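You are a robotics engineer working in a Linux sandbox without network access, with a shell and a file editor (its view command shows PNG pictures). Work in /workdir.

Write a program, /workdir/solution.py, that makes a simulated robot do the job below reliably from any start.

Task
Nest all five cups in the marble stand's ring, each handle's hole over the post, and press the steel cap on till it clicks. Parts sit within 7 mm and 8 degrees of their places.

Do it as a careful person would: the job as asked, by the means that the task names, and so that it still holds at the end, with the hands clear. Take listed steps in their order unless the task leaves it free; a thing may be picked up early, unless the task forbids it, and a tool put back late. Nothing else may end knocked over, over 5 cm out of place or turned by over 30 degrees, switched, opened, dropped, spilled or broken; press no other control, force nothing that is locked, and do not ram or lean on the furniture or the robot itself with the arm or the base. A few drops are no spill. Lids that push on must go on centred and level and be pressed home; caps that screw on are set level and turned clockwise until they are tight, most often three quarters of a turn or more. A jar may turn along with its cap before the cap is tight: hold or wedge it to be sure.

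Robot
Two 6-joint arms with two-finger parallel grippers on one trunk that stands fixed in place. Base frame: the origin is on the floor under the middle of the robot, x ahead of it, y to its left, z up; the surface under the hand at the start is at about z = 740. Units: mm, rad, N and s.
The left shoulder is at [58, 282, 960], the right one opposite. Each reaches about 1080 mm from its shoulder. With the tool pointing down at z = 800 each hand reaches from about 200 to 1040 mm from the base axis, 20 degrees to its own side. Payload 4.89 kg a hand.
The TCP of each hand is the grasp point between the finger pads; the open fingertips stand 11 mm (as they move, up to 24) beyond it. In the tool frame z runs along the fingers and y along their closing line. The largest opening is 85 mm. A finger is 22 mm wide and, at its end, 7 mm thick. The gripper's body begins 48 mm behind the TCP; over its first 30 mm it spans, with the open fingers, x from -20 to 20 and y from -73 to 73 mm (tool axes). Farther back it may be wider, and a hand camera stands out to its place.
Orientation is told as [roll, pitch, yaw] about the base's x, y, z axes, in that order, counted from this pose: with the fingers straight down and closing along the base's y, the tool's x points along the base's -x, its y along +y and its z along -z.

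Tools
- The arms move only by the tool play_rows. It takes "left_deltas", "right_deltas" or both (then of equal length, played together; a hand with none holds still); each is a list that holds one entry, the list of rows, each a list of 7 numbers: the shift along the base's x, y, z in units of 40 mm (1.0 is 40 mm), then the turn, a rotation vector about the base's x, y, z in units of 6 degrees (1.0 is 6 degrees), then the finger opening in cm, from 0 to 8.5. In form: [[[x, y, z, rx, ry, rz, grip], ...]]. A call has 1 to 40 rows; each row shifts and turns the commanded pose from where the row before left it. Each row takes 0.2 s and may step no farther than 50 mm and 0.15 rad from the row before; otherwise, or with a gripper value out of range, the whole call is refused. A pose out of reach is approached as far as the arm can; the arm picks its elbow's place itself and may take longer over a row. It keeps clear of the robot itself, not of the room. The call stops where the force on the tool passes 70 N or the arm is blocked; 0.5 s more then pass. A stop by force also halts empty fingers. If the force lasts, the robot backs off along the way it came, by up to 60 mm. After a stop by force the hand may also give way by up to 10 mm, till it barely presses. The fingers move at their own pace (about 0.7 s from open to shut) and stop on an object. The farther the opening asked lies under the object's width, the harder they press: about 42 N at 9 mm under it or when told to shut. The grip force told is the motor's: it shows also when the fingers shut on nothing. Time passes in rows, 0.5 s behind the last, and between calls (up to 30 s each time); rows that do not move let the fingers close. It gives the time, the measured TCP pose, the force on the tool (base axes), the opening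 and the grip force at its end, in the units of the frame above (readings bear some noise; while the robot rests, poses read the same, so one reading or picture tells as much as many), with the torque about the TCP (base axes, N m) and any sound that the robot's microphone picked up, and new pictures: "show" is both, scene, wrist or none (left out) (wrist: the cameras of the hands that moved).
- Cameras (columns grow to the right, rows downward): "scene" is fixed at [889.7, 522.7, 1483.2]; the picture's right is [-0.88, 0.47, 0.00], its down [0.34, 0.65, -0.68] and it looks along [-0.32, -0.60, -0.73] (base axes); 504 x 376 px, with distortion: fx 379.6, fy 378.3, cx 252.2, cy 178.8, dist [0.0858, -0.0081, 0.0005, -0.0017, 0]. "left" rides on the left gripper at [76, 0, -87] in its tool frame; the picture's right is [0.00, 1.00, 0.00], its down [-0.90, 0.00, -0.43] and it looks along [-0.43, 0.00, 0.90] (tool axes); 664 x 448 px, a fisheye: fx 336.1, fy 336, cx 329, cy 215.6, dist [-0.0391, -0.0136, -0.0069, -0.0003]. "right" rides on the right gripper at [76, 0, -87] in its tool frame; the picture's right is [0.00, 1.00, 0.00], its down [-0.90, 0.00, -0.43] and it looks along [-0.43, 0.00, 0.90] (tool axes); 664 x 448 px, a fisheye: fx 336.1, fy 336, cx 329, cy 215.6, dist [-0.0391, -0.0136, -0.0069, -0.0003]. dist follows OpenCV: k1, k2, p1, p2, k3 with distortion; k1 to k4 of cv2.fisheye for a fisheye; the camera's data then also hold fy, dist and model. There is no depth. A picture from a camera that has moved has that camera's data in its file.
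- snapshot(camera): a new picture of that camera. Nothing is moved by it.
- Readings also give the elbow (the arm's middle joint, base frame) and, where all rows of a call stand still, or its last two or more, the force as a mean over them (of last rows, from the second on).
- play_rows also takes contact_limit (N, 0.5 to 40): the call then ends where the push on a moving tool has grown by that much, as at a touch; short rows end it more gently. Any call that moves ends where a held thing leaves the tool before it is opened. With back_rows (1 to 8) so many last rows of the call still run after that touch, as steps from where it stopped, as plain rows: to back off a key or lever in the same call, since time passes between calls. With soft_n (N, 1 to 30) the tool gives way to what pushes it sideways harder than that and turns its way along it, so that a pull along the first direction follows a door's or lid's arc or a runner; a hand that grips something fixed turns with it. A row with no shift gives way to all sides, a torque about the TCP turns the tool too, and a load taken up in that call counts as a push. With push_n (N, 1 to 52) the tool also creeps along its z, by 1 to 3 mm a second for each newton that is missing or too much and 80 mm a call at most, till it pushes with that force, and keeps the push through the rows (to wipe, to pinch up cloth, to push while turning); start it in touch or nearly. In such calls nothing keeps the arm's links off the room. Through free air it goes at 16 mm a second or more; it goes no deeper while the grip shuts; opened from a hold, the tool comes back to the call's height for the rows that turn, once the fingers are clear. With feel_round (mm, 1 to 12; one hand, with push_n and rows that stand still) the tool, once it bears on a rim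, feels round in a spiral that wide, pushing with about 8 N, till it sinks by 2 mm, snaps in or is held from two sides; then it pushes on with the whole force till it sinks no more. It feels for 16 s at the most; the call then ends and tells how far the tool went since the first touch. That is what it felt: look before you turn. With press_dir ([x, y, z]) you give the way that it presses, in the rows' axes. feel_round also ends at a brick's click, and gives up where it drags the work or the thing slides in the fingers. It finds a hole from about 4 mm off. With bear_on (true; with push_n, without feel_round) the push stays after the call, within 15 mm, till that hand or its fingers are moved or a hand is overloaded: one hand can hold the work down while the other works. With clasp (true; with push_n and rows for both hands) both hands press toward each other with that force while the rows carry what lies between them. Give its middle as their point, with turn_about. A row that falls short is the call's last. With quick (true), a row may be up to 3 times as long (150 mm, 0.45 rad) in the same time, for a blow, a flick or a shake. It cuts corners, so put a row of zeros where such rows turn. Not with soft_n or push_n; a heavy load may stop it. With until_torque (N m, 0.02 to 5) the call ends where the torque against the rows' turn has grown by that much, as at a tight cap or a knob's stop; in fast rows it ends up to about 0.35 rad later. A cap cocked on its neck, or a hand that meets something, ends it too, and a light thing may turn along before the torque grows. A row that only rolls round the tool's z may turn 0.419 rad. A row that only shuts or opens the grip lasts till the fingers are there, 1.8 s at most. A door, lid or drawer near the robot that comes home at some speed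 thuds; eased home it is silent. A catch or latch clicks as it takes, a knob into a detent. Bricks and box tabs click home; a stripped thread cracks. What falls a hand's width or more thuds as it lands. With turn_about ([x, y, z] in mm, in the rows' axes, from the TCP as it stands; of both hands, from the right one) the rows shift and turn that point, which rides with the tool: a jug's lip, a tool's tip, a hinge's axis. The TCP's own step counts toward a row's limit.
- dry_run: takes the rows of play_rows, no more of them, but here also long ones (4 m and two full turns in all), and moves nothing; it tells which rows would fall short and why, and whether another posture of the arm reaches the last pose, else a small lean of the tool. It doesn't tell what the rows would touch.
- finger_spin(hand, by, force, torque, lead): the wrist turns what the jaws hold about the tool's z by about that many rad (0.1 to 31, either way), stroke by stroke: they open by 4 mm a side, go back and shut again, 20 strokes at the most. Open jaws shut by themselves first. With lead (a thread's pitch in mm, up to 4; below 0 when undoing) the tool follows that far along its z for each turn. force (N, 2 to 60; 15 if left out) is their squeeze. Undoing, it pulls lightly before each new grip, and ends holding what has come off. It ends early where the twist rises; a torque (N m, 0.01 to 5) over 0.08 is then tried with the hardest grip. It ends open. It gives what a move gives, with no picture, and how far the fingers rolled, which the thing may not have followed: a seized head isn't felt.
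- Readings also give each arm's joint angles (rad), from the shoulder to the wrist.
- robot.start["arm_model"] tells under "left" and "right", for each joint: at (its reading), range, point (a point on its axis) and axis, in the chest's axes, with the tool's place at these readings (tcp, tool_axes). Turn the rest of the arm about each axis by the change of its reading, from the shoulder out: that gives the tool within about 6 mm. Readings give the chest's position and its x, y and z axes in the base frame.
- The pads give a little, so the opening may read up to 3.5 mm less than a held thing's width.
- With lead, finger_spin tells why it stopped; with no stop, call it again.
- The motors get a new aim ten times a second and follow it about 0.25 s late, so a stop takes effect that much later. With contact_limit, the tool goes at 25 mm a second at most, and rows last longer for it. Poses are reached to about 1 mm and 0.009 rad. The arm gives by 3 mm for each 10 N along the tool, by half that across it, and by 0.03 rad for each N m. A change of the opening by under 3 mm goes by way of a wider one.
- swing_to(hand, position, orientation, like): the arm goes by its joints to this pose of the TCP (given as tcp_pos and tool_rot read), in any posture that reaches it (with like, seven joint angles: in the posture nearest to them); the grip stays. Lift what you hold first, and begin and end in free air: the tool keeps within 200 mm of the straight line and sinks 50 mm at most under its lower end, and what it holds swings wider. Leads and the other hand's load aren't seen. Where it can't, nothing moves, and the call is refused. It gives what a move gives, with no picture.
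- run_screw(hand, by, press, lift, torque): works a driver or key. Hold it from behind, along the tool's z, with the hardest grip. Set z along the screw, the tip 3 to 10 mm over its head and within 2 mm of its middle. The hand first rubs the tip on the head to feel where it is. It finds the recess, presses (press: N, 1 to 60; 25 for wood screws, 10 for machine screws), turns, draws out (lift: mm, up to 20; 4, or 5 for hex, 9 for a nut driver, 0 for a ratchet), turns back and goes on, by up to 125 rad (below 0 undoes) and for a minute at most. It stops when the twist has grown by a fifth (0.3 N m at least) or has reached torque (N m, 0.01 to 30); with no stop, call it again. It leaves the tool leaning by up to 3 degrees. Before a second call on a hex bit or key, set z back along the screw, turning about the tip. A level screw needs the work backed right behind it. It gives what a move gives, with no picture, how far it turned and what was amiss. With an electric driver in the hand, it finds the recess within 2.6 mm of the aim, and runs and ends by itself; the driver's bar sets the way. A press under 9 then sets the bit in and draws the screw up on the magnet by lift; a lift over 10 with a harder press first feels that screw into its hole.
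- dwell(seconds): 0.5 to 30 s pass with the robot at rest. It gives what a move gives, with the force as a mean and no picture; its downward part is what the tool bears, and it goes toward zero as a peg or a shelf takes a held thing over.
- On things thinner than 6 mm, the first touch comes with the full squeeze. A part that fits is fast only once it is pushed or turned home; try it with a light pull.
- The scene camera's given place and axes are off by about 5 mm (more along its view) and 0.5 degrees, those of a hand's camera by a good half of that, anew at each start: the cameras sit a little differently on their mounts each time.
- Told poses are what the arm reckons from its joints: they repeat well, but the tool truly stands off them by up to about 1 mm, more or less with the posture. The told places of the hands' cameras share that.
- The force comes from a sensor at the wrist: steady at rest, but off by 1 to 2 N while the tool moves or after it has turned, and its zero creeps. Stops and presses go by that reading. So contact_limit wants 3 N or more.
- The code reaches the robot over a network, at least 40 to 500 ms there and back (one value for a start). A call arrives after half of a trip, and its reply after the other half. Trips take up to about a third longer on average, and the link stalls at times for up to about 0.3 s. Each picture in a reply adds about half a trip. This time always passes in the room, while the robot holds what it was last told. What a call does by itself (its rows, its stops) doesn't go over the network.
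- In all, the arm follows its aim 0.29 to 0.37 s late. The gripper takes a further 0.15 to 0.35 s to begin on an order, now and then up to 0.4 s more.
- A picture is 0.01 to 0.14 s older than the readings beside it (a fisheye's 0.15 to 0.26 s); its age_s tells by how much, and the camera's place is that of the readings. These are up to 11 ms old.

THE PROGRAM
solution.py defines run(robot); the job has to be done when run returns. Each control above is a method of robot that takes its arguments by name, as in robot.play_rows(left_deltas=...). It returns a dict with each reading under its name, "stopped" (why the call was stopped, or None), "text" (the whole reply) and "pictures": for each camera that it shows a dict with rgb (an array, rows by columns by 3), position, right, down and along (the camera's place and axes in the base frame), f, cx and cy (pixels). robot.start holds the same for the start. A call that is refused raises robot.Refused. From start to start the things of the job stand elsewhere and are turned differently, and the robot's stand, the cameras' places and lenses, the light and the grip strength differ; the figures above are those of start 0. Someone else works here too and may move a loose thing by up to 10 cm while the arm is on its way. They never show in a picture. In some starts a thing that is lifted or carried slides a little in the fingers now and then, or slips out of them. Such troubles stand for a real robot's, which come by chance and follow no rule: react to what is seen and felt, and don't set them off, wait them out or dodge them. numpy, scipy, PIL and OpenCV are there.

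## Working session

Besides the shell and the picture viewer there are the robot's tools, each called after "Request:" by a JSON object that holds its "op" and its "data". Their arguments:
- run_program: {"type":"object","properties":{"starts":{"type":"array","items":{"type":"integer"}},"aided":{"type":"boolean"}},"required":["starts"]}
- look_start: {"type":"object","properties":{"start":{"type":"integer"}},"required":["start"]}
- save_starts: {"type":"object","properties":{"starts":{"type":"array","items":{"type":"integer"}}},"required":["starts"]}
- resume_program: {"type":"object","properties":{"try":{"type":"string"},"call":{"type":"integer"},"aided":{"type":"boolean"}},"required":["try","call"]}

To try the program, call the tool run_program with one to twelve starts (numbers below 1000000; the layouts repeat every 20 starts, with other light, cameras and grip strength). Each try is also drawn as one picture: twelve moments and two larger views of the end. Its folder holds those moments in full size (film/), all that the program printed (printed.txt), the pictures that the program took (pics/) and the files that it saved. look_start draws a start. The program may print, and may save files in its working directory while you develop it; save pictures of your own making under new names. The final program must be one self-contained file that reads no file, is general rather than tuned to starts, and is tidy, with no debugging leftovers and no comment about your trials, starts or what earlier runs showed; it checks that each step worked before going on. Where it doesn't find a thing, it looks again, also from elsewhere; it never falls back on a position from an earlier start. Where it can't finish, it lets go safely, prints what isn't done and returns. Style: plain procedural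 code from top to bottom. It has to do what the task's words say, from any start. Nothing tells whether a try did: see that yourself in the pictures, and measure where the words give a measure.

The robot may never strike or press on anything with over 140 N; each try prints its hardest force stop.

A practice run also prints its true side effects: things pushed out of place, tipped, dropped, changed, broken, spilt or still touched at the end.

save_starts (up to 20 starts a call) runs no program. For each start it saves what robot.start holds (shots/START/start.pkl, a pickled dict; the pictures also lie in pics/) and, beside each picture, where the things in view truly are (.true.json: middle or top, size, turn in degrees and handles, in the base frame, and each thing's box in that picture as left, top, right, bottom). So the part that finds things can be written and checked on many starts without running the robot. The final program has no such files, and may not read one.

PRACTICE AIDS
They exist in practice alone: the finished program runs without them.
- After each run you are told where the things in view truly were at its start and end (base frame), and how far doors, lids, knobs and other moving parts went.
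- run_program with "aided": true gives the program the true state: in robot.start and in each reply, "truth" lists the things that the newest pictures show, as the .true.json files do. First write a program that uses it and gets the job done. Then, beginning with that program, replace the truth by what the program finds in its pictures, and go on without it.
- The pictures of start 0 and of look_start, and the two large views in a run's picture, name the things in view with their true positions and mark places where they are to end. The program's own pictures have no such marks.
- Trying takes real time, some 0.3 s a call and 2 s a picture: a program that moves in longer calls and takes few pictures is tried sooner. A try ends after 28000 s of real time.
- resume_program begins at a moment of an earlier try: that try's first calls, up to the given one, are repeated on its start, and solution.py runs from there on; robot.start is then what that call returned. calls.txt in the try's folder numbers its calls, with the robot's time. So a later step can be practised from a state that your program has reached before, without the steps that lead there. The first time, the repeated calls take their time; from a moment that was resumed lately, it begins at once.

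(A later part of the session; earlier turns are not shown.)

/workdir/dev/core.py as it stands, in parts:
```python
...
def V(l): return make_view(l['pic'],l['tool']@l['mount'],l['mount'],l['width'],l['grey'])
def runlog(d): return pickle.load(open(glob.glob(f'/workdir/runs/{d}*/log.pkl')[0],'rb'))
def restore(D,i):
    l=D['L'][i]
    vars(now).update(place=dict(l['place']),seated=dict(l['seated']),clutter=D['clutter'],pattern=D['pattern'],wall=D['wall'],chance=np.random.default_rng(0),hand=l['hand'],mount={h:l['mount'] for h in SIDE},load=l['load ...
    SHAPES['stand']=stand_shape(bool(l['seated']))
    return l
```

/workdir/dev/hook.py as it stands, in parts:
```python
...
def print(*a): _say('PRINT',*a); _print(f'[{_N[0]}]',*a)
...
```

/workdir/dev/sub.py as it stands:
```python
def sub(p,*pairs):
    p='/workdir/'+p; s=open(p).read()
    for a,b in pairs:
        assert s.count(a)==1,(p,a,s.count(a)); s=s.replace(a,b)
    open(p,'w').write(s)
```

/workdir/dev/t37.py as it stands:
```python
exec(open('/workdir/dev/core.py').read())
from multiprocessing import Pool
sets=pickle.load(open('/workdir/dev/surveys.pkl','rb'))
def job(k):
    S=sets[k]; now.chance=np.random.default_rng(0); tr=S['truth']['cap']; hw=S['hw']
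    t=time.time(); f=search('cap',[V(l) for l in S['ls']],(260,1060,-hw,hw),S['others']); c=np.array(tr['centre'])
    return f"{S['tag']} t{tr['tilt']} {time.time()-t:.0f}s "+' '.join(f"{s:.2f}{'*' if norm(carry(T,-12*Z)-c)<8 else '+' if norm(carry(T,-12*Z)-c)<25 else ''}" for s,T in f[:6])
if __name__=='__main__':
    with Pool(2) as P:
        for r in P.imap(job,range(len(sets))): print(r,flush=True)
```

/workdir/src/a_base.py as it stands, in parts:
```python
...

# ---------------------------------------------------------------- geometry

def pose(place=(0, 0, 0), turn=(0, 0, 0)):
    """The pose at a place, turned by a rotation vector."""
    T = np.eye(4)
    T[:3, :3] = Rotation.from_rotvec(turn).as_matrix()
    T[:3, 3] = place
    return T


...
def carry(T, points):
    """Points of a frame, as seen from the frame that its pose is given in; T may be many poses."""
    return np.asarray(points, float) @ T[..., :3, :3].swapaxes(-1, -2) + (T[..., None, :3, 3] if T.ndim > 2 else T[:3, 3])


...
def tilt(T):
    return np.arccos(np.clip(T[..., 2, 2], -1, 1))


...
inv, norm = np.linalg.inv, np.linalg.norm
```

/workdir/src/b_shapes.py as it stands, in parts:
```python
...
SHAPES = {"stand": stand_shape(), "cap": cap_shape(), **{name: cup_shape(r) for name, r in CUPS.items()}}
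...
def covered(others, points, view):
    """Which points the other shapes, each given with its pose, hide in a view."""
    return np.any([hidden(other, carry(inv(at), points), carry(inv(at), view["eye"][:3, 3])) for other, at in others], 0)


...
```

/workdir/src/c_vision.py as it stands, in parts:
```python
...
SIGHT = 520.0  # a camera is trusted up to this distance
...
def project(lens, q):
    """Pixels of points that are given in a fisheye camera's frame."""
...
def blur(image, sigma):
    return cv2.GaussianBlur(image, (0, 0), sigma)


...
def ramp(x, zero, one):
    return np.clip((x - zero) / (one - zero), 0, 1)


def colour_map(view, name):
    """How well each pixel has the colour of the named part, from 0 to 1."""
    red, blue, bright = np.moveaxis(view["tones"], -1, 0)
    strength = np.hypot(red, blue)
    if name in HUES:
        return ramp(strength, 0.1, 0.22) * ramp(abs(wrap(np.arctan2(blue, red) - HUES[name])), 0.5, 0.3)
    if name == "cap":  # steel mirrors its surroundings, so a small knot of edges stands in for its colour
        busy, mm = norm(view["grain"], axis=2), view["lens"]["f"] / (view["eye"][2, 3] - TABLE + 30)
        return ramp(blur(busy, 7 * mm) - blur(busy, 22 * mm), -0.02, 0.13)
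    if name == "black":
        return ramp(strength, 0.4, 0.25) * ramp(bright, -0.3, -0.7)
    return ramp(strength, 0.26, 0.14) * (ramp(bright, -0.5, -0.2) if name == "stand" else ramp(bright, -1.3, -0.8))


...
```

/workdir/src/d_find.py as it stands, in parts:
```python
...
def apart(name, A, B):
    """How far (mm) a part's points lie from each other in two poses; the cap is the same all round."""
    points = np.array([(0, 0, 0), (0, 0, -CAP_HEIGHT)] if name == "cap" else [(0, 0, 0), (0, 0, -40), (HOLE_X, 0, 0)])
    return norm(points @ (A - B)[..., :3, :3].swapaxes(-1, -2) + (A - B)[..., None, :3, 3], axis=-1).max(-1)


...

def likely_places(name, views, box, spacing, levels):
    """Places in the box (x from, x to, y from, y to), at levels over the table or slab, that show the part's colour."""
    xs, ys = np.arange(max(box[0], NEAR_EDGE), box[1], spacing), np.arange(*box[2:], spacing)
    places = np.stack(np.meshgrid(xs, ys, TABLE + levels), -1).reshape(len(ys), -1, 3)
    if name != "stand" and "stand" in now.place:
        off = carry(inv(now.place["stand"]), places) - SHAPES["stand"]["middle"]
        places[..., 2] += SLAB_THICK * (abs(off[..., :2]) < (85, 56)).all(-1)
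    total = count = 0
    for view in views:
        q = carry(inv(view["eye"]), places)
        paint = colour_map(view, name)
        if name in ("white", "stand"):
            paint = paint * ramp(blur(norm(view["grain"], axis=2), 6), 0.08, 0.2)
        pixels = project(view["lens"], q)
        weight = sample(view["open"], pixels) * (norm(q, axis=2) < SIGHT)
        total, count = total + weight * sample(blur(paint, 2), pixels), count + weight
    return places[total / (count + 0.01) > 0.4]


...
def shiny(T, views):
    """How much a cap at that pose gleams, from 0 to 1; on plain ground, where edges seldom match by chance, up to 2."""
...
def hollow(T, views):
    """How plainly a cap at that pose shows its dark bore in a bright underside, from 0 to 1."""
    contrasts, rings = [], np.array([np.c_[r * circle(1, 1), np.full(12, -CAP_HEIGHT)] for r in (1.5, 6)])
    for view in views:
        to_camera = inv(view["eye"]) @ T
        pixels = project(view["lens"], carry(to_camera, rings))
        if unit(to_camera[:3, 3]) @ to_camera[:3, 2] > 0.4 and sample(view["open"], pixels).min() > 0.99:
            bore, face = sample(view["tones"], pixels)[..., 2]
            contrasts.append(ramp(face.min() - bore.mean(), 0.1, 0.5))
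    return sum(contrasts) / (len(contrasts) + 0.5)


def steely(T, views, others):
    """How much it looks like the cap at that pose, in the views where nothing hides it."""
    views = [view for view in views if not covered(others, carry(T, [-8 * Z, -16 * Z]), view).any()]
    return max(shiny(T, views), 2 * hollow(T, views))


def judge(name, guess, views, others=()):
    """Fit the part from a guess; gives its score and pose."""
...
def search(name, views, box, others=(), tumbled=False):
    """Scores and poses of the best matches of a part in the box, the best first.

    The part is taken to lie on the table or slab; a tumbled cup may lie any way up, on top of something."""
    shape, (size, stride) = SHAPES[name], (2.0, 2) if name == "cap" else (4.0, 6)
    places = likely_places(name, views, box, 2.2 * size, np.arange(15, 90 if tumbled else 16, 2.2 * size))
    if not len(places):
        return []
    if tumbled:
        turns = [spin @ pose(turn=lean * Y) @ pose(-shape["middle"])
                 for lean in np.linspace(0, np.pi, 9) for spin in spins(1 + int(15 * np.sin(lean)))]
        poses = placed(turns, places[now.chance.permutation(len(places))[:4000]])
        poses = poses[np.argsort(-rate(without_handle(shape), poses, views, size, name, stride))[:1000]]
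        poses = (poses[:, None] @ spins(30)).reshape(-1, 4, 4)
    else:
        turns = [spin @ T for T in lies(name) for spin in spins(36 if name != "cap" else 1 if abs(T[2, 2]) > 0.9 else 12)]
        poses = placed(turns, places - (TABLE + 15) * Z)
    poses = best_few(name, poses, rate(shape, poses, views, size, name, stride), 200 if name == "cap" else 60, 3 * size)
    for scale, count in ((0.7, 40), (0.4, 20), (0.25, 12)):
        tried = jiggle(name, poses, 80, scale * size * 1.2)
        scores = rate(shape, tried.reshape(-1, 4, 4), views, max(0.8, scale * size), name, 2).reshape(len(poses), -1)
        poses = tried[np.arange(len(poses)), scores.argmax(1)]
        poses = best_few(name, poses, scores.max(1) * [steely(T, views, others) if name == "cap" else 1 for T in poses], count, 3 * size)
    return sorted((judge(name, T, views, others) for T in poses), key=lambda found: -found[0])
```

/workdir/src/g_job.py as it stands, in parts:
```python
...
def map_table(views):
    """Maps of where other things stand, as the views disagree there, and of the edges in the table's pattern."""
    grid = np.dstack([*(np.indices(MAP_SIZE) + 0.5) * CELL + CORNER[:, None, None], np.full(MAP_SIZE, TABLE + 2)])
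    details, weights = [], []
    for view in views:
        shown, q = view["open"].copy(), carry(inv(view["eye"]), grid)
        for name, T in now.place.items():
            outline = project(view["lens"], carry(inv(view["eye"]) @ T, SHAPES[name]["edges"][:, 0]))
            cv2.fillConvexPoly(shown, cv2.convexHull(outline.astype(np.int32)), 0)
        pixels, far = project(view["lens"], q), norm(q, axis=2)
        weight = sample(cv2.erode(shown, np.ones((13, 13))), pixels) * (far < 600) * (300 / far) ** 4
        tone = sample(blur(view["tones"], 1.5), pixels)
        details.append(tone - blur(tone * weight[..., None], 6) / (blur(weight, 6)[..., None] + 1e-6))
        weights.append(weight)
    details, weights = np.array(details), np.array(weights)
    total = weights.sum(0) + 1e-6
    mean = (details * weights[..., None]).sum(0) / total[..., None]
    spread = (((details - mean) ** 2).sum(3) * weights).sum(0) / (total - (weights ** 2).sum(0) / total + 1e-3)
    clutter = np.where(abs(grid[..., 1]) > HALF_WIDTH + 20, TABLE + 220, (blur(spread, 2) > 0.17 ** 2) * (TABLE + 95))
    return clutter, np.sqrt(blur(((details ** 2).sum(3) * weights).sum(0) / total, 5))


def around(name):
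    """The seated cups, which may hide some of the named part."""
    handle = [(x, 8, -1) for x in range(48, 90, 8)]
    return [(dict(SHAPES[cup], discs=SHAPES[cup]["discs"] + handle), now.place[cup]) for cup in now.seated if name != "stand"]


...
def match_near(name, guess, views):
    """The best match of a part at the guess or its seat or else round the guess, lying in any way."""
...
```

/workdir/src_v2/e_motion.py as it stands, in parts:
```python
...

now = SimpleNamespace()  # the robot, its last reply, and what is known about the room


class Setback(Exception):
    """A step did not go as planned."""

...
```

```bash
cd /workdir && cat > /tmp/e5.py <<'E'
exec(open('/workdir/dev/sub.py').read())
sub('src/d_find.py',("def likely_places(name, views, box, spacing, levels):","def likely_places(name, views, box, others, spacing, levels):"),
("""(norm(q, axis=2) < SIGHT)
        total, count""","""(norm(q, axis=2) < SIGHT) * ~covered(others, places, view)
        total, count"""),
("likely_places(name, views, box, 2.2 * size,","likely_places(name, views, box, others, 2.2 * size,"))
E
python /tmp/e5.py; cat > dev/t55.py <<'E'
exec(open('/workdir/dev/core.py').read())
D=runlog('016_start87'); ims=[]
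_bf=best_few
def best_few(name,poses,scores,count,gap):
    r=_bf(name,poses,scores,count,gap); d=apart(name,r,TRUE); k=np.flatnonzero(d<7)
    da=apart(name,poses,TRUE); print('   stage',len(poses),count,'rank',k[:2],d[k[:2]],'top',scores.max().round(2),'true',scores[da<6].max().round(2) if (da<6).any() else None, 'nbetter',(scores>scores[da<6].max()).sum() if (da<6).any() else None)
    return r
for ids in [(68,69,70),(85,86,87),(100,101),(102,103,104),(71,72,73,74,75,76),(88,89,90,91,92,93)]:
    l=restore(D,ids[-1]); views=[V(D['L'][i]) for i in ids]; t=l['truth']['cap']; o=around('cap')
    TRUE=T=pose(np.add(t['centre'],(0,0,-12)),np.pi*Y); s,F=judge('cap',T,views,o)
    print(ids,'true',round(s,2)); t0=time.time()
    s,F=match_near('cap',now.place['cap'],views) if len(ids)<6 else search('cap',views,(260,1060,-510,510),o)[0]; print('   best',round(s,2),F[:3,3],round(time.time()-t0))
E
python dev/t55.py
```

```text
(68, 69, 70) true 0.65
   stage 16276 200 rank [] [] top 0.18 true 0.05 nbetter 501
   stage 200 40 rank [] [] top 0.24 true None nbetter None
   stage 40 20 rank [] [] top 0.22 true None nbetter None
   stage 20 12 rank [] [] top 0.22 true None nbetter None
   best 0.4 [883.24  57.19 768.13] 6
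(85, 86, 87) true 0.75
   stage 15704 200 rank [] [] top 0.17 true None nbetter None
   stage 200 40 rank [] [] top 0.21 true None nbetter None
   stage 40 20 rank [] [] top 0.24 true None nbetter None
   stage 20 12 rank [] [] top 0.25 true None nbetter None
   best 0.29 [882.96  56.21 768.24] 6
(100, 101) true 0.77
   stage 16328 200 rank [ 23 159] [2.33 5.73] top 0.34 true 0.19 nbetter 43
   stage 200 40 rank [0] [2.22] top 0.35 true 0.35 nbetter 0
   stage 40 20 rank [0] [1.43] top 0.39 true 0.39 nbetter 0
   stage 20 12 rank [0] [0.93] top 0.42 true 0.42 nbetter 0
   best 0.76 [901.29 -13.59 758.66] 5
(102, 103, 104) true 0.73
   stage 12870 200 rank [] [] top 0.22 true 0.01 nbetter 7625
   stage 200 40 rank [] [] top 0.29 true None nbetter None
   stage 40 20 rank [] [] top 0.33 true None nbetter None
   stage 20 12 rank [] [] top 0.35 true None nbetter None
   best 0.36 [896.7  -52.88 769.52] 5
(71, 72, 73, 74, 75, 76) true 0.72
   stage 204568 200 rank [] [] top 0.5 true 0.2 nbetter 673
   stage 200 40 rank [] [] top 0.38 true None nbetter None
   stage 40 20 rank [] [] top 0.37 true None nbetter None
   stage 20 12 rank [] [] top 0.38 true None nbetter None
   best 0.46 [860.6  432.18 755.27] 15
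(88, 89, 90, 91, 92, 93) true 0.72
   stage 195884 200 rank [] [] top 0.54 true 0.18 nbetter 1555
   stage 200 40 rank [] [] top 0.67 true None nbetter None
   stage 40 20 rank [] [] top 0.66 true None nbetter None
   stage 20 12 rank [] [] top 0.68 true None nbetter None
   best 0.73 [737.04 409.77 752.78] 13
```

```bash
cd /workdir && cat > /tmp/e6.py <<'E'
exec(open('/workdir/dev/sub.py').read())
sub('src/c_vision.py',("""        return ramp(blur(busy, 7 * mm) - blur(busy, 22 * mm), -0.02, 0.13)
""","""        marble = cv2.fillConvexPoly(0 * busy, outline("stand", view), 0.7) if "stand" in now.place else 0
        return np.maximum(ramp(blur(busy, 7 * mm) - blur(busy, 22 * mm), -0.02, 0.13), marble)
"""),
("a small knot of edges stands in for its colour","a knot of edges stands in for its colour; marble hides one"),
('''def colour_map(view, name):''','''def outline(name, view):
    """The convex outline of a located part in a view."""
    pixels = project(view["lens"], carry(inv(view["eye"]) @ now.place[name], SHAPES[name]["edges"][:, 0]))
    return cv2.convexHull(pixels.astype(np.int32))


def colour_map(view, name):'''))
sub('src/g_job.py',("""        for name, T in now.place.items():
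            outline = project(view["lens"], carry(inv(view["eye"]) @ T, SHAPES[name]["edges"][:, 0]))
            cv2.fillConvexPoly(shown, cv2.convexHull(outline.astype(np.int32)), 0)
""","""        for name in now.place:
            cv2.fillConvexPoly(shown, outline(name, view), 0)
"""))
sub('src/d_find.py',("return max(shiny(T, views), 2 * hollow(T, views))","return max(shiny(T, views), 2 * hollow(T, views) if tilt(T) > 2.8 else 0)"),
("How plainly a cap at that pose shows","How plainly a cap that stands on its head at that pose shows"))
sub('src/e_motion.py',("""
now = SimpleNamespace()  # the robot, its last reply, and what is known about the room

""","\n"))
sub('src/a_base.py',("""

# ---------------------------------------------------------------- geometry""","""
now = SimpleNamespace()  # the robot, its last reply, and what is known about the room


# ---------------------------------------------------------------- geometry"""))
E
python /tmp/e6.py; sed -n 15,32p src/a_base.py; sed -n 1,16p src/e_motion.py; python dev/t55.py
```

```text
CUPS = {"black": 45.5, "blue": 40.0, "purple": 33.0, "pink": 24.5, "white": 18.0}  # outer radii, largest first
CUP_HEIGHT, WALL, FLOOR, HANDLE_WIDE, HOLE_X = 46.0, 3.0, 4.0, 14.0, 85.8
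PINCH = np.array([60.0, 0.0, -1.5])  # where the fingers hold a handle by its edges
# The stand's frame is in the middle of its ring, on top of the slab, with x toward the post.
SLAB_THICK, POST_HEIGHT = 18.0, 77.0
# The cap's frame is in the middle of its top, with z out of the top.
CAP_HEIGHT, HEAD_R, NECK_R, BORE_R, CAP_SEAT = 24.0, 11.6, 8.5, 3.5, 88.0

now = SimpleNamespace()  # the robot, its last reply, and what is known about the room


# ---------------------------------------------------------------- geometry

def pose(place=(0, 0, 0), turn=(0, 0, 0)):
    """The pose at a place, turned by a rotation vector."""
    T = np.eye(4)
    T[:3, :3] = Rotation.from_rotvec(turn).as_matrix()
    T[:3, 3] = place


# ---------------------------------------------------------------- moving and looking

HAND_DOWN = pose(turn=np.pi * Y)
FULL_STRETCH, FULL_ROLL, FULL_OPEN = 806.0, 2.92, 85.0
HOVER, LIFT = 70.0, 60.0  # the straight stretches before a grasp and above a seat
CORNER, CELL, MAP_SIZE = np.array([150.0, -800.0]), 4.0, (250, 400)  # maps of the table


class Setback(Exception):
    """A step did not go as planned."""


def tool_pose(hand):
    turn = Rotation.from_euler("xyz", now.reply[hand + "_tool_rot"]).as_rotvec()
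(68, 69, 70) true 0.65
   stage 24466 200 rank [2] [2.33] top 0.25 true 0.23 nbetter 2
   stage 200 40 rank [0] [2.22] top 0.45 true 0.45 nbetter 0
   stage 40 20 rank [0] [0.98] top 0.42 true 0.42 nbetter 0
   stage 20 12 rank [0] [0.7] top 0.52 true 0.52 nbetter 0
   best 0.65 [901.15 -13.13 758.29] 7
(85, 86, 87) true 0.75
   stage 24050 200 rank [0] [2.33] top 0.24 true 0.24 nbetter 0
   stage 200 40 rank [0] [2.22] top 0.46 true 0.46 nbetter 0
   stage 40 20 rank [0] [0.98] top 0.47 true 0.47 nbetter 0
   stage 20 12 rank [0] [0.84] top 0.52 true 0.52 nbetter 0
   best 0.75 [901.35 -13.   758.23] 6
(100, 101) true 0.77
   stage 24804 200 rank [3] [2.33] top 0.43 true 0.34 nbetter 4
   stage 200 40 rank [0] [2.22] top 0.61 true 0.61 nbetter 0
   stage 40 20 rank [0] [2.51] top 0.67 true 0.67 nbetter 0
   stage 20 12 rank [0] [1.62] top 0.71 true 0.71 nbetter 0
   best 0.76 [901.28 -13.61 758.66] 4
(102, 103, 104) true 0.73
   stage 20878 200 rank [147] [2.33] top 0.32 true 0.14 nbetter 302
   stage 200 40 rank [22] [2.79] top 0.36 true 0.25 nbetter 31
   stage 40 20 rank [0] [2.72] top 0.36 true 0.36 nbetter 0
   stage 20 12 rank [0] [2.37] top 0.37 true 0.37 nbetter 0
   best 0.72 [901.62 -12.77 758.31] 6
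(71, 72, 73, 74, 75, 76) true 0.72
   stage 211042 200 rank [152] [2.72] top 0.5 true 0.24 nbetter 331
   stage 200 40 rank [0] [1.84] top 0.52 true 0.52 nbetter 0
   stage 40 20 rank [0] [1.61] top 0.57 true 0.57 nbetter 0
   stage 20 12 rank [0] [1.52] top 0.58 true 0.58 nbetter 0
   best 0.7 [900.44 -13.44 759.02] 16
(88, 89, 90, 91, 92, 93) true 0.72
   stage 201812 200 rank [] [] top 0.54 true 0.22 nbetter 784
   stage 200 40 rank [] [] top 0.67 true None nbetter None
   stage 40 20 rank [] [] top 0.66 true None nbetter None
   stage 20 12 rank [] [] top 0.68 true None nbetter None
   best 0.73 [737.04 409.77 752.78] 15
```

```bash
cd /workdir && grep -B6 -A3 "met something" runs/016_start89/log.txt | cut -c1-190; grep -B5 -A3 "has moved" runs/016_start86/log.txt | cut -c1-190; sed -i 's/now.chance=np.random.default_rng(0); tr/now.place={}; now.chance=np.random.default_rng(0); tr/; s/hw=S\[.hw.\]/hw=510/' dev/t37.py; (time python dev/t37.py) 2>&1 | tail -50
```

```text
[96 t252]  misfit black [319.8 309.5 -19.3]
[96 t252]  misfit black [319.8 309.5 -19.3]
[96 t252]  misfit black [319.8 309.5 -19.3]
[96 t252] PLAN black right size 14.0 seats True cost 0.0 lean 0/0 target [676.1, 32.9, 804.0] h-90.1 t0.1 0.2s
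[100 t268]  follow black [23, 24, 25] True [0.71, 0.67] [419.8, -140.6, 785.2] h-98.6 t0.3 ERR [-0.1, -0.6, -0.8] truth h-99.0 t0
[101 t268]    call right [411.7, -200.4, 808.6] F [0.9, 0.6, 1.9] w 36.4 {'contact_limit': 5} ['stopped in row 15 (right hand): the force on the tool changed by as mu']
[102 t273] PRINT black: the fingers met something
[108 t286] match black [26, 27] 0.68 [357.0, -164.2, 785.2] h-99.6 t0.4 ERR [-0.1, -0.1, -0.9] truth h-100.0 t0 2s
[114 t301] match black [28, 29] 0.67 [356.7, -164.3, 784.9] h-100.0 t0.4 ERR [-0.6, -0.3, -1.0] truth h-100.0 t0 0s
[114 t301]  misfit black [387.3 375.4 -19.3]
--
[356 t828]  misfit white [718.3 551.3 -62.8]
[356 t828]  misfit white [718.3 551.3 -62.8]
[356 t828]  misfit white [718.3 551.3 -62.8]
[356 t828] PLAN white left size 36.0 seats False cost 22.0 lean 7/9 target [480.0, -3.0, 760.2] h180.0 t90.0 3.7s
[359 t842]  follow white [94, 95, 96] True [0.34, 0.32] [815.5, 566.5, 755.0] h93.2 t105.1 ERR [341.6, 623.6, 12.0] truth h-130.0 t90
[360 t842]    call left [836.6, 563.0, 808.7] F [-0.1, 0.2, -0.4] w 56.4 {'contact_limit': 5} ['stopped in row 10 (left hand): the force on the tool changed by as muc']
[361 t847] PRINT white: the fingers met something
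[367 t859] match white [97, 98] 0.33 [825.9, 576.0, 748.8] h92.3 t107.5 ERR [352.2, 634.4, -2.6] truth h-130.0 t90 4s
[367 t859] SURVEY
[387 t905] sight white 3 [500.8, 26.9, 757.3] h-129.4 t91.3 ERR [-0.2, 0.2, 1.5] truth h-130.0 t90 14s
[76 t222]  misfit blue [231.4 257.5 -18.3]
[76 t222]  misfit blue [231.4 257.5 -18.3]
[76 t222] PLAN blue left size 14.0 seats True cost 0.0 lean 0/0 target [433.5, 64.0, 808.0] h-70.5 t0.2 0.3s
[79 t228]  follow blue [18, 19, 20] True [0.74, 0.73] [588.3, 269.9, 790.5] h-98.6 t0.2 ERR [0.2, 0.3, -0.6] truth h-99.0 t0
[81 t233]  follow blue [18, 19, 20, 21] False 0.06 [588.3, 269.9, 790.5] h-98.6 t0.2 ERR [56.2, 1.3, -0.6] truth h-101.0 t0
[82 t235] PRINT blue: it has moved
[88 t248] match blue [22, 23] 0.72 [533.1, 268.3, 790.4] h-100.6 t0.5 ERR [-0.3, -0.2, -0.6] truth h-101.0 t0 2s
[94 t264] match blue [24, 25] 0.73 [533.0, 268.3, 790.2] h-100.6 t0.2 ERR [-0.2, -0.3, -0.7] truth h-101.0 t0 0s
[94 t264]  misfit blue [208.2 227.2 -17.9]
007_start40 t0 18s 0.63* 0.56* 0.51* 0.42* 0.39* 0.37*
007_start42 t0 17s 0.67* 0.46* 0.46* 0.45* 0.44 0.40*
007_start43 t0 16s 0.64* 0.57* 0.54* 0.48 0.44 0.41*
007_start46 t0 16s 0.71* 0.63* 0.62 0.54* 0.46* 0.40*
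007_start47 t0 13s 0.75* 0.72* 0.60* 0.51* 0.42* 0.41*
007_start48 t0 15s 0.77* 0.54* 0.52+ 0.50 0.50+ 0.49+
007_start51 t0 16s 0.87* 0.87* 0.68* 0.57* 0.55* 0.54*
007_start52 t0 18s 0.64* 0.61* 0.51* 0.50* 0.48* 0.48*
007_start53 t0 19s 0.83* 0.67* 0.60* 0.56* 0.47* 0.47
007_start56 t0 18s 0.74* 0.67* 0.59* 0.55* 0.50* 0.50*
007_start57 t78 20s 0.82* 0.54 0.44 0.39 0.35* 0.35*
007_start58 t0 18s 0.80* 0.71* 0.57* 0.57* 0.57* 0.53*
013_start61 0 y220 t0 16s 0.71* 0.58* 0.56* 0.46* 0.46 0.45
multiprocessing.pool.RemoteTraceback: 
"""
Traceback (most recent call last):
  File "/workdir/dev/t37.py", line 6, in job
    t=time.time(); f=search('cap',[V(l) for l in S['ls']],(260,1060,-hw,hw),S['others']); c=np.array(tr['centre'])
                     ~~~~~~^^^^^^^^^^^^^^^^^^^^^^^^^^^^^^^^^^^^^^^^^^^^^^^^^^^^^^^^^^^^^
  File "<string>", line 139, in search
  File "<string>", line 65, in likely_places
  File "<string>", line 109, in covered
  File "<string>", line 101, in hidden
ValueError: not enough values to unpack (expected 3, got 2)
"""

The above exception was the direct cause of the following exception:

Traceback (most recent call last):
  File "/workdir/dev/t37.py", line 10, in <module>
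    for r in P.imap(job,range(len(sets))): print(r,flush=True)
             ~~~~~~^^^^^^^^^^^^^^^^^^^^^^
ValueError: not enough values to unpack (expected 3, got 2)

real	2m1.293s
user	3m40.694s
sys	0m15.065s
```

```bash
cd /workdir && sed -n '/^\[2[89][0-9] /,/^\[40[0-9] /p' runs/016_start89/log.txt | cut -c1-170 | grep -v "misfit\|hold"; python - <<'E'
s=open('/workdir/dev/t37.py').read()
s=s.replace("S['others'])","[(dict(o,discs=[(0,*d) for d in o['discs']]),a) for o,a in S['others']])").replace("range(len(sets))","range(13,len(sets))")
open('/workdir/dev/t37.py','w').write(s)
E
(time python dev/t37.py) 2>&1 | tail -40
```

```text
[284 t649] match white [74, 75] 0.60 [457.7, 185.9, 785.4] h-60.4 t0.1 ERR [0.0, 0.0, -0.5] truth h-60.0 t0 0s
[284 t649] PLAN white left size 14.0 seats True cost 0.2 lean 0/0 target [675.8, 33.1, 820.0] h-90.0 t0.2 0.2s
[287 t658]  follow white [74, 75, 76] True [0.74, 0.67] [457.8, 185.8, 785.5] h-60.4 t0.2 ERR [0.2, -0.1, -0.4] truth h-60.0 t0
[289 t663]  follow white [74, 75, 76, 77] True [0.59, 0.65] [457.8, 185.8, 785.6] h-60.3 t0.0 ERR [0.1, -0.1, -0.4] truth h-60.0 t0
[292 t667] NEST
[293 t668] PRINT white: it slipped out of the fingers
[294 t668]    call left [488.0, 133.9, 870.6] F [0.5, -0.5, 0.9] w 0.0 {} ['stopped in row 2 (left hand): the held thing left the tool; the comman']
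[300 t682] match white [78, 79] 0.58 [496.9, 118.0, 787.7] h-60.6 t28.0 ERR [-0.5, 0.3, 0.1] truth h-61.0 t28 2s
[306 t697] match white [80, 81] 0.60 [497.0, 118.0, 788.2] h-60.7 t27.8 ERR [-0.2, 0.4, 0.7] truth h-61.0 t28 0s
[306 t697] PLAN white left size 14.0 seats True cost 0.4 lean 13/15 target [675.8, 33.1, 820.0] h-90.0 t0.2 0.1s
[309 t703]  follow white [80, 81, 82] True [0.75, 0.67] [497.1, 117.9, 788.5] h-60.6 t28.0 ERR [-0.2, 0.4, 0.8] truth h-61.0 t28
[311 t708]  follow white [80, 81, 82, 83] True [0.71, 0.67] [497.0, 117.7, 788.6] h-60.6 t28.4 ERR [-0.4, 0.4, 0.8] truth h-61.0 t28
[314 t713] NEST
[315 t714] PRINT white: it slipped out of the fingers
[316 t714]    call left [524.8, 68.9, 875.6] F [0.4, -0.4, -0.8] w 0.0 {} ['stopped in row 2 (left hand): the held thing left the tool; the comman']
[322 t728] match white [84, 85] 0.46 [500.6, 26.6, 757.9] h-128.9 t90.1 ERR [0.1, -0.1, -0.2] truth h-130.0 t90 2s
[328 t743] match white [86, 87] 0.47 [501.0, 26.8, 758.5] h-129.6 t89.5 ERR [0.0, 0.2, 0.6] truth h-130.0 t90 8s
[328 t743] SURVEY
[348 t791] sight white 3 [816.1, 564.2, 757.0] h89.8 t99.6 ERR [345.0, 621.3, 2.7] truth h-130.0 t90 14s
[356 t828] match white [94, 95] 0.45 [815.9, 566.4, 753.4] h90.9 t103.9 ERR [343.7, 623.4, 7.1] truth h-130.0 t90 4s
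[356 t828] PLAN white left size 36.0 seats False cost 22.0 lean 7/9 target [480.0, -3.0, 760.2] h180.0 t90.0 3.7s
[359 t842]  follow white [94, 95, 96] True [0.34, 0.32] [815.5, 566.5, 755.0] h93.2 t105.1 ERR [341.6, 623.6, 12.0] truth h-130.0 t90
[360 t842]    call left [836.6, 563.0, 808.7] F [-0.1, 0.2, -0.4] w 56.4 {'contact_limit': 5} ['stopped in row 10 (left hand): the force on the tool changed by as muc']
[361 t847] PRINT white: the fingers met something
[367 t859] match white [97, 98] 0.33 [825.9, 576.0, 748.8] h92.3 t107.5 ERR [352.2, 634.4, -2.6] truth h-130.0 t90 4s
[367 t859] SURVEY
[387 t905] sight white 3 [500.8, 26.9, 757.3] h-129.4 t91.3 ERR [-0.2, 0.2, 1.5] truth h-130.0 t90 14s
[393 t934] match white [105, 106] 0.53 [500.9, 26.0, 758.3] h-129.1 t91.1 ERR [0.2, -0.7, 1.4] truth h-130.0 t90 2s
[393 t934] PLAN white right size 36.0 seats False cost 8.9 lean 39/52 target [420.0, -140.0, 786.7] h30.0 t0.0 1.9s
[397 t950]  follow white [105, 106, 107] True [0.55, 0.54] [500.8, 26.1, 758.1] h-129.3 t90.4 ERR [-0.1, -0.5, 0.5] truth h-130.0 t90
[399 t955]  follow white [105, 106, 107, 108] True [0.49, 0.53] [500.8, 26.2, 758.1] h-129.4 t90.4 ERR [-0.1, -0.4, 0.5] truth h-130.0 t90
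[402 t960] SET_DOWN
013_start61 72 y380 t0 13s 0.67* 0.61+ 0.57+ 0.56+ 0.54 0.54*
013_start61 81 y91 t0 17s 0.82* 0.76* 0.63* 0.54* 0.54* 0.49*
013_start62 0 y220 t0 16s 0.71* 0.57* 0.55 0.52 0.47* 0.44*
013_start62 29 y380 t0 13s 0.73 0.67* 0.58 0.57 0.56 0.54
013_start62 284 y220 t90 16s 0.68* 0.61* 0.61* 0.58* 0.56+ 0.53*
013_start62 305 y380 t90 15s 0.73 0.55 0.54 0.50 0.49 0.47*
013_start62 350 y89 t90 18s 0.75* 0.70* 0.67* 0.67* 0.62* 0.61*
013_start63 0 y220 t0 16s 0.83* 0.64* 0.64* 0.63* 0.57 0.46*
013_start65 0 y220 t0 18s 0.86* 0.65* 0.62* 0.55* 0.53* 0.51*
013_start65 96 y379 t0 13s 0.68* 0.67* 0.67* 0.53* 0.51+ 0.50
013_start66 0 y220 t0 18s 0.67* 0.63* 0.62 0.47+ 0.43* 0.41*
013_start66 73 y379 t0 14s 0.78* 0.76* 0.65 0.63 0.62* 0.57
013_start66 88 y90 t0 18s 0.78* 0.76* 0.74* 0.73* 0.70* 0.69*
013_start67 0 y220 t0 16s 0.69* 0.67* 0.46+ 0.45* 0.43* 0.40*
013_start67 84 y380 t0 14s 0.72* 0.58* 0.57 0.57* 0.57* 0.56
013_start67 96 y90 t0 16s 0.65* 0.62* 0.61* 0.49* 0.47* 0.44*
013_start68 0 y220 t0 16s 0.96* 0.72* 0.72* 0.63+ 0.63* 0.60*
013_start68 92 y380 t0 13s 0.67+ 0.59* 0.59* 0.56 0.51 0.50
013_start71 0 y220 t0 18s 0.85* 0.66* 0.56* 0.53* 0.53* 0.52*
013_start71 83 y380 t0 13s 0.54* 0.52* 0.52* 0.50* 0.41 0.38*
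013_start71 92 y90 t0 17s 0.76* 0.57* 0.54* 0.47* 0.43* 0.43*
013_start77 0 y220 t78 17s 0.60 0.54 0.43 0.40 0.40 0.39
013_start77 87 y380 t78 13s 0.45 0.45 0.42 0.41 0.39 0.38
013_start77 105 y90 t78 16s 0.76* 0.75* 0.59* 0.58* 0.51* 0.51+
013_start80 0 y220 t0 17s 0.74* 0.61* 0.47* 0.47* 0.47* 0.44*
013_start80 80 y379 t0 13s 0.73* 0.68* 0.59* 0.56* 0.51+ 0.49*

real	3m25.048s
user	6m24.650s
sys	0m15.925s
```

```bash
cd /workdir && ls && wc -l src/*.py && cat build.sh && cat src/a_base.py src/b_shapes.py
```

```text
build.sh
dev
lst.py
pics
runs
shots
solution.py
src
src_v1
src_v2
start0
   71 src/a_base.py
  126 src/b_shapes.py
  206 src/c_vision.py
  157 src/d_find.py
  167 src/e_motion.py
  128 src/f_plan.py
  363 src/g_job.py
 1218 total
#!/bin/bash
cd /workdir
cat src/*.py > solution.py
[ "$1" = dev ] && cat dev/hook.py >> solution.py
python -m py_compile solution.py && wc -l solution.py; rm -rf __pycache__
"""Nest five measuring cups on the marble stand and press the steel cap onto its post."""
from contextlib import suppress
from types import SimpleNamespace

import cv2
import numpy as np
from scipy.spatial.transform import Rotation

# Lengths are in mm and angles in rad. A pose is a 4x4 matrix.
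TABLE, NEAR_EDGE, HALF_WIDTH = 740.0, 260.0, 510.0  # the table's top, and the work area's front and sides
X, Y, Z = np.eye(3)
SIDE = {"left": 1, "right": -1}

# A cup's frame is in the middle of its rim, with x along the handle and z out of the cup.
CUPS = {"black": 45.5, "blue": 40.0, "purple": 33.0, "pink": 24.5, "white": 18.0}  # outer radii, largest first
CUP_HEIGHT, WALL, FLOOR, HANDLE_WIDE, HOLE_X = 46.0, 3.0, 4.0, 14.0, 85.8
PINCH = np.array([60.0, 0.0, -1.5])  # where the fingers hold a handle by its edges
# The stand's frame is in the middle of its ring, on top of the slab, with x toward the post.
SLAB_THICK, POST_HEIGHT = 18.0, 77.0
# The cap's frame is in the middle of its top, with z out of the top.
CAP_HEIGHT, HEAD_R, NECK_R, BORE_R, CAP_SEAT = 24.0, 11.6, 8.5, 3.5, 88.0

now = SimpleNamespace()  # the robot, its last reply, and what is known about the room


# ---------------------------------------------------------------- geometry

def pose(place=(0, 0, 0), turn=(0, 0, 0)):
    """The pose at a place, turned by a rotation vector."""
    T = np.eye(4)
    T[:3, :3] = Rotation.from_rotvec(turn).as_matrix()
    T[:3, 3] = place
    return T


def rotvec(T):
    return Rotation.from_matrix(T[:3, :3]).as_rotvec()


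def carry(T, points):
    """Points of a frame, as seen from the frame that its pose is given in; T may be many poses."""
    return np.asarray(points, float) @ T[..., :3, :3].swapaxes(-1, -2) + (T[..., None, :3, 3] if T.ndim > 2 else T[:3, 3])


def spins(count):
    """Turns about z, evenly spread over the circle."""
    return np.array([pose(turn=2 * np.pi * k / count * Z) for k in range(count)])


def unit(v):
    return v / (np.linalg.norm(v, axis=-1, keepdims=True) + 1e-9)


def wrap(angle):
    return (angle + np.pi) % (2 * np.pi) - np.pi


def heading(T):
    return np.arctan2(T[1, 0], T[0, 0])


def tilt(T):
    return np.arccos(np.clip(T[..., 2, 2], -1, 1))


def tip_reach(opening):
    """How far the fingertips stand beyond the TCP."""
    return np.sqrt(57.15 ** 2 - (opening / 2 - 5) ** 2) - 32


inv, norm = np.linalg.inv, np.linalg.norm


# ---------------------------------------------------------------- shapes
# A shape holds edges (point, tangent, the normals of the two faces that meet there), which of them
# show as creases and not only against the background, cylinders, and the walls and discs that hide things.

def circle(radius, spacing, x=0.0):
    n = max(12, int(2 * np.pi * radius / spacing))
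    a = (np.arange(n) + 0.5) * 2 * np.pi / n
    return np.stack([x + radius * np.cos(a), radius * np.sin(a)], 1)


def border(xy, z, face_a, face_b):
    """Edges along an anticlockwise outline. A face is given by its normal as (outward, upward)."""
    along = unit(np.gradient(np.c_[xy, 0 * xy[:, 0]], axis=0))
    out = np.cross(along, Z)
    return np.stack([np.c_[xy, z + 0 * xy[:, 0]], along] + [o * out + u * Z for o, u in (face_a, face_b)], 1)


def resample(xy, spacing):
    run = np.r_[0, np.cumsum(norm(np.diff(xy, axis=0), axis=1))]
    at = np.arange(spacing / 2, run[-1], spacing)
    return np.stack([np.interp(at, run, xy[:, 0]), np.interp(at, run, xy[:, 1])], 1)


def make_shape(creases, outlines, skin=(), middle=(0, 0, 0), cylinders=(), walls=(), discs=(), split=None):
    edges = np.concatenate(creases + outlines).astype(np.float32)
    return dict(edges=edges, crease=np.arange(len(edges)) < sum(map(len, creases)), skin=np.array(skin, np.float32),
                middle=np.array(middle, float), cylinders=cylinders, walls=walls, discs=discs, split=split)


def cup_shape(r):
    spacing = 2 + r / 15
    rim = circle(r - 0.3, spacing)
    rim = rim[(rim[:, 0] < 0) | (abs(rim[:, 1]) > HANDLE_WIDE / 2 + 1)]
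    a = np.linspace(-1.9, 0, 12)
    half = np.vstack([[[r + 1, -6.9], [70, -6.9]], np.c_[85.6 + 10.3 * np.cos(a), 10.3 * np.sin(a)]])
    handle, hole = resample(np.vstack([half, half[-2::-1] * [1, -1]]), 2.5), circle(4.9, 2, 85.6)
    creases = [border(rim, 0, UP, OUT), border(circle(r - WALL, spacing), 0, UP, IN),
               border(circle(r - 3.3, 2 * spacing), FLOOR + 0.2 - CUP_HEIGHT, UP, UP)]
    outlines = [border(circle(r - 0.6, spacing), 1.3 - CUP_HEIGHT, DOWN, OUT),
                border(handle, -0.2, UP, OUT), border(handle, -2.2, DOWN, OUT),
                border(hole, -0.2, UP, IN), border(hole, -2.2, DOWN, IN)]
    skin = [(*p, z) for z in (-6, -40) for p in circle(r - 6, 99)[::2]] + [(x, 0, -1) for x in (r + 2, 77, 93)]
    return make_shape(creases, outlines, skin, (0, 0, -CUP_HEIGHT / 2), [(0, r - 0.4, 3 - CUP_HEIGHT, -3)],
                      [(r - WALL / 2, -CUP_HEIGHT, 0)], [(0, r - WALL / 2, FLOOR / 2 - CUP_HEIGHT)], r + 2)


def without_handle(cup):
    edges, skin = (norm(points[:, :2], axis=1) < cup["split"] - 1 for points in (cup["edges"][:, 0], cup["skin"]))
    return dict(cup, edges=cup["edges"][edges], crease=cup["crease"][edges], skin=cup["skin"][skin], split=None)


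def stand_shape(filled=False):
    a = np.linspace(0, np.pi / 2, 8)
    corners = [np.c_[28 + 64.8 * sx + 20 * np.cos(a + k * np.pi / 2), 35.85 * sy + 20 * np.sin(a + k * np.pi / 2)]
               for k, (sx, sy) in enumerate(((1, 1), (-1, 1), (-1, -1), (1, -1)))]
    slab = resample(np.vstack(corners + [corners[0][:1]]), 5)
    creases = [border(slab, -0.7, UP, OUT), border(circle(52.1, 5), 3.9, UP, OUT), border(circle(48.5, 5), 3.9, UP, IN)]
    outlines = [border(slab, 2 - SLAB_THICK, DOWN, OUT), border(circle(3, 1.5, HOLE_X), POST_HEIGHT - 0.8, UP, OUT)]
    post = [(HOLE_X, 3.45, z, z + 21) for z in (3, 27, 51)]
    skin = [(x, y, 0) for x in ((65, 80, 95) if filled else (-35, 0, 35, 65, 95)) for y in (-35, -25, 25, 35)]
    cups = ([(46, 0, CUP_HEIGHT + 2)], [(0, 46, CUP_HEIGHT)]) if filled else ()
    return make_shape(creases, outlines, skin, (28, 0, 0), post, *cups)


def cap_shape():
    bevel, head = (0.7, 0.7), circle(HEAD_R, 2)
    underside = [border(circle(r, 1.5), -CAP_HEIGHT, DOWN, DOWN) for r in (NECK_R, BORE_R)]
    outlines = [border(circle(9.3, 2), 0, UP, bevel), border(head, -2.6, bevel, OUT), border(head, -9.5, DOWN, OUT),
                border(circle(NECK_R, 2), -CAP_HEIGHT, DOWN, OUT)]
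    skin = [(0, 0, -2)] + [(*p, -2) for p in circle(5, 99)[::3]]
    return make_shape(underside, outlines, skin, (0, 0, -8), [(0, HEAD_R, -9.5, -2.6), (0, NECK_R, 1 - CAP_HEIGHT, -11)],
                      [(HEAD_R - 0.6, -9, -3), (NECK_R - 1, 1 - CAP_HEIGHT, -3)], [(0, HEAD_R - 0.6, -5)])


def gripper_shape():
    """Straight edges of the open gripper that its camera sees against the room, in the tool's frame."""
    lines = np.array([[(-11, 42.65, 7), (-11, 42.6, -22)], [(5, 42.6, 11.45), (-7, 42.6, 11.4)],
                      [(11, 48.3, 7.95), (11, 43, 7.85)], [(16.75, 30.95, -46.85), (16.75, 23.2, -55.95)],
                      [(17.3, 38.85, -55.75), (17.3, 32.3, -63.4)], [(12.05, 73.25, -43), (12.05, 70.75, -62.45)],
                      [(10.45, 14.25, -48.27), (10.45, 8.25, -48.27)], [(10.45, 6.1, -48.75), (10.45, 1.15, -50.1)]])
    return make_shape([np.stack([np.linspace(a, b, 10), *(np.tile(v, (10, 1)) for v in (unit(b - a), -Z, -Z))], 1)
                       for a, b in np.vstack([lines, lines * [1, -1, 1]])], [])


UP, DOWN, OUT, IN = (0, 1), (0, -1), (1, 0), (-1, 0)
SHAPES = {"stand": stand_shape(), "cap": cap_shape(), **{name: cup_shape(r) for name, r in CUPS.items()}}


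def hidden(shape, points, eye):
    """Which points the shape's walls and discs hide from the eye; all is in the shape's frame."""
    (x, y, z), (dx, dy, dz) = np.moveaxis(points, -1, 0), np.moveaxis(eye - points, -1, 0)
    hide = np.zeros(x.shape, bool)
    a, b = dx * dx + dy * dy + 1e-6, x * dx + y * dy
    for r, low, high in shape["walls"]:
        square = b * b - a * (x * x + y * y - r * r)
        root = np.sqrt(abs(square))
        for t in ((-b - root) / a, (-b + root) / a):
            hide |= (square > 0) & (t > 0) & (abs(z + t * dz - (low + high) / 2) < (high - low) / 2)
    for centre, r, level in shape["discs"]:
        t = (level - z) / (dz + 1e-6)
        hide |= (t > 0) & ((x + t * dx - centre) ** 2 + (y + t * dy) ** 2 < r * r)
    return hide


def covered(others, points, view):
    """Which points the other shapes, each given with its pose, hide in a view."""
    return np.any([hidden(other, carry(inv(at), points), carry(inv(at), view["eye"][:3, 3])) for other, at in others], 0)


def contour(shape, eyes, stride=1):
    """Points and tangents of the shape's edges, and which of them show, for each eye in the shape's frame."""
    edges, eyes = shape["edges"][::stride], eyes.astype(np.float32)
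    facing = sum((eyes @ edges[:, k].T > (edges[:, 0] * edges[:, k]).sum(1)).astype(int) for k in (2, 3))
    shows = [(facing == 1) | (facing == 2) & shape["crease"][::stride]]
    points, tangents = ([np.broadcast_to(edges[:, k], (len(eyes), len(edges), 3))] for k in (0, 1))
    for x, r, low, high in shape["cylinders"]:
        far = np.hypot(eyes[:, 0] - x, eyes[:, 1])[:, None]
        z = np.repeat(np.linspace(low, high, max(2, int((high - low) / 3 / stride))), 2)
        a = np.arctan2(eyes[:, 1], eyes[:, 0] - x)[:, None] + np.arccos(np.minimum(1, r / far)) * (-1) ** np.arange(len(z))
        points.append(np.stack([x + r * np.cos(a), r * np.sin(a), z + 0 * a], -1))
        tangents.append(np.broadcast_to(Z, points[-1].shape))
        shows.append((far > r + 10) | np.zeros(a.shape, bool))
    points, tangents = (np.concatenate(v, 1, dtype=np.float32) for v in (points, tangents))
    return points, tangents, np.concatenate(shows, 1) & ~hidden(shape, points, eyes[:, None])
```

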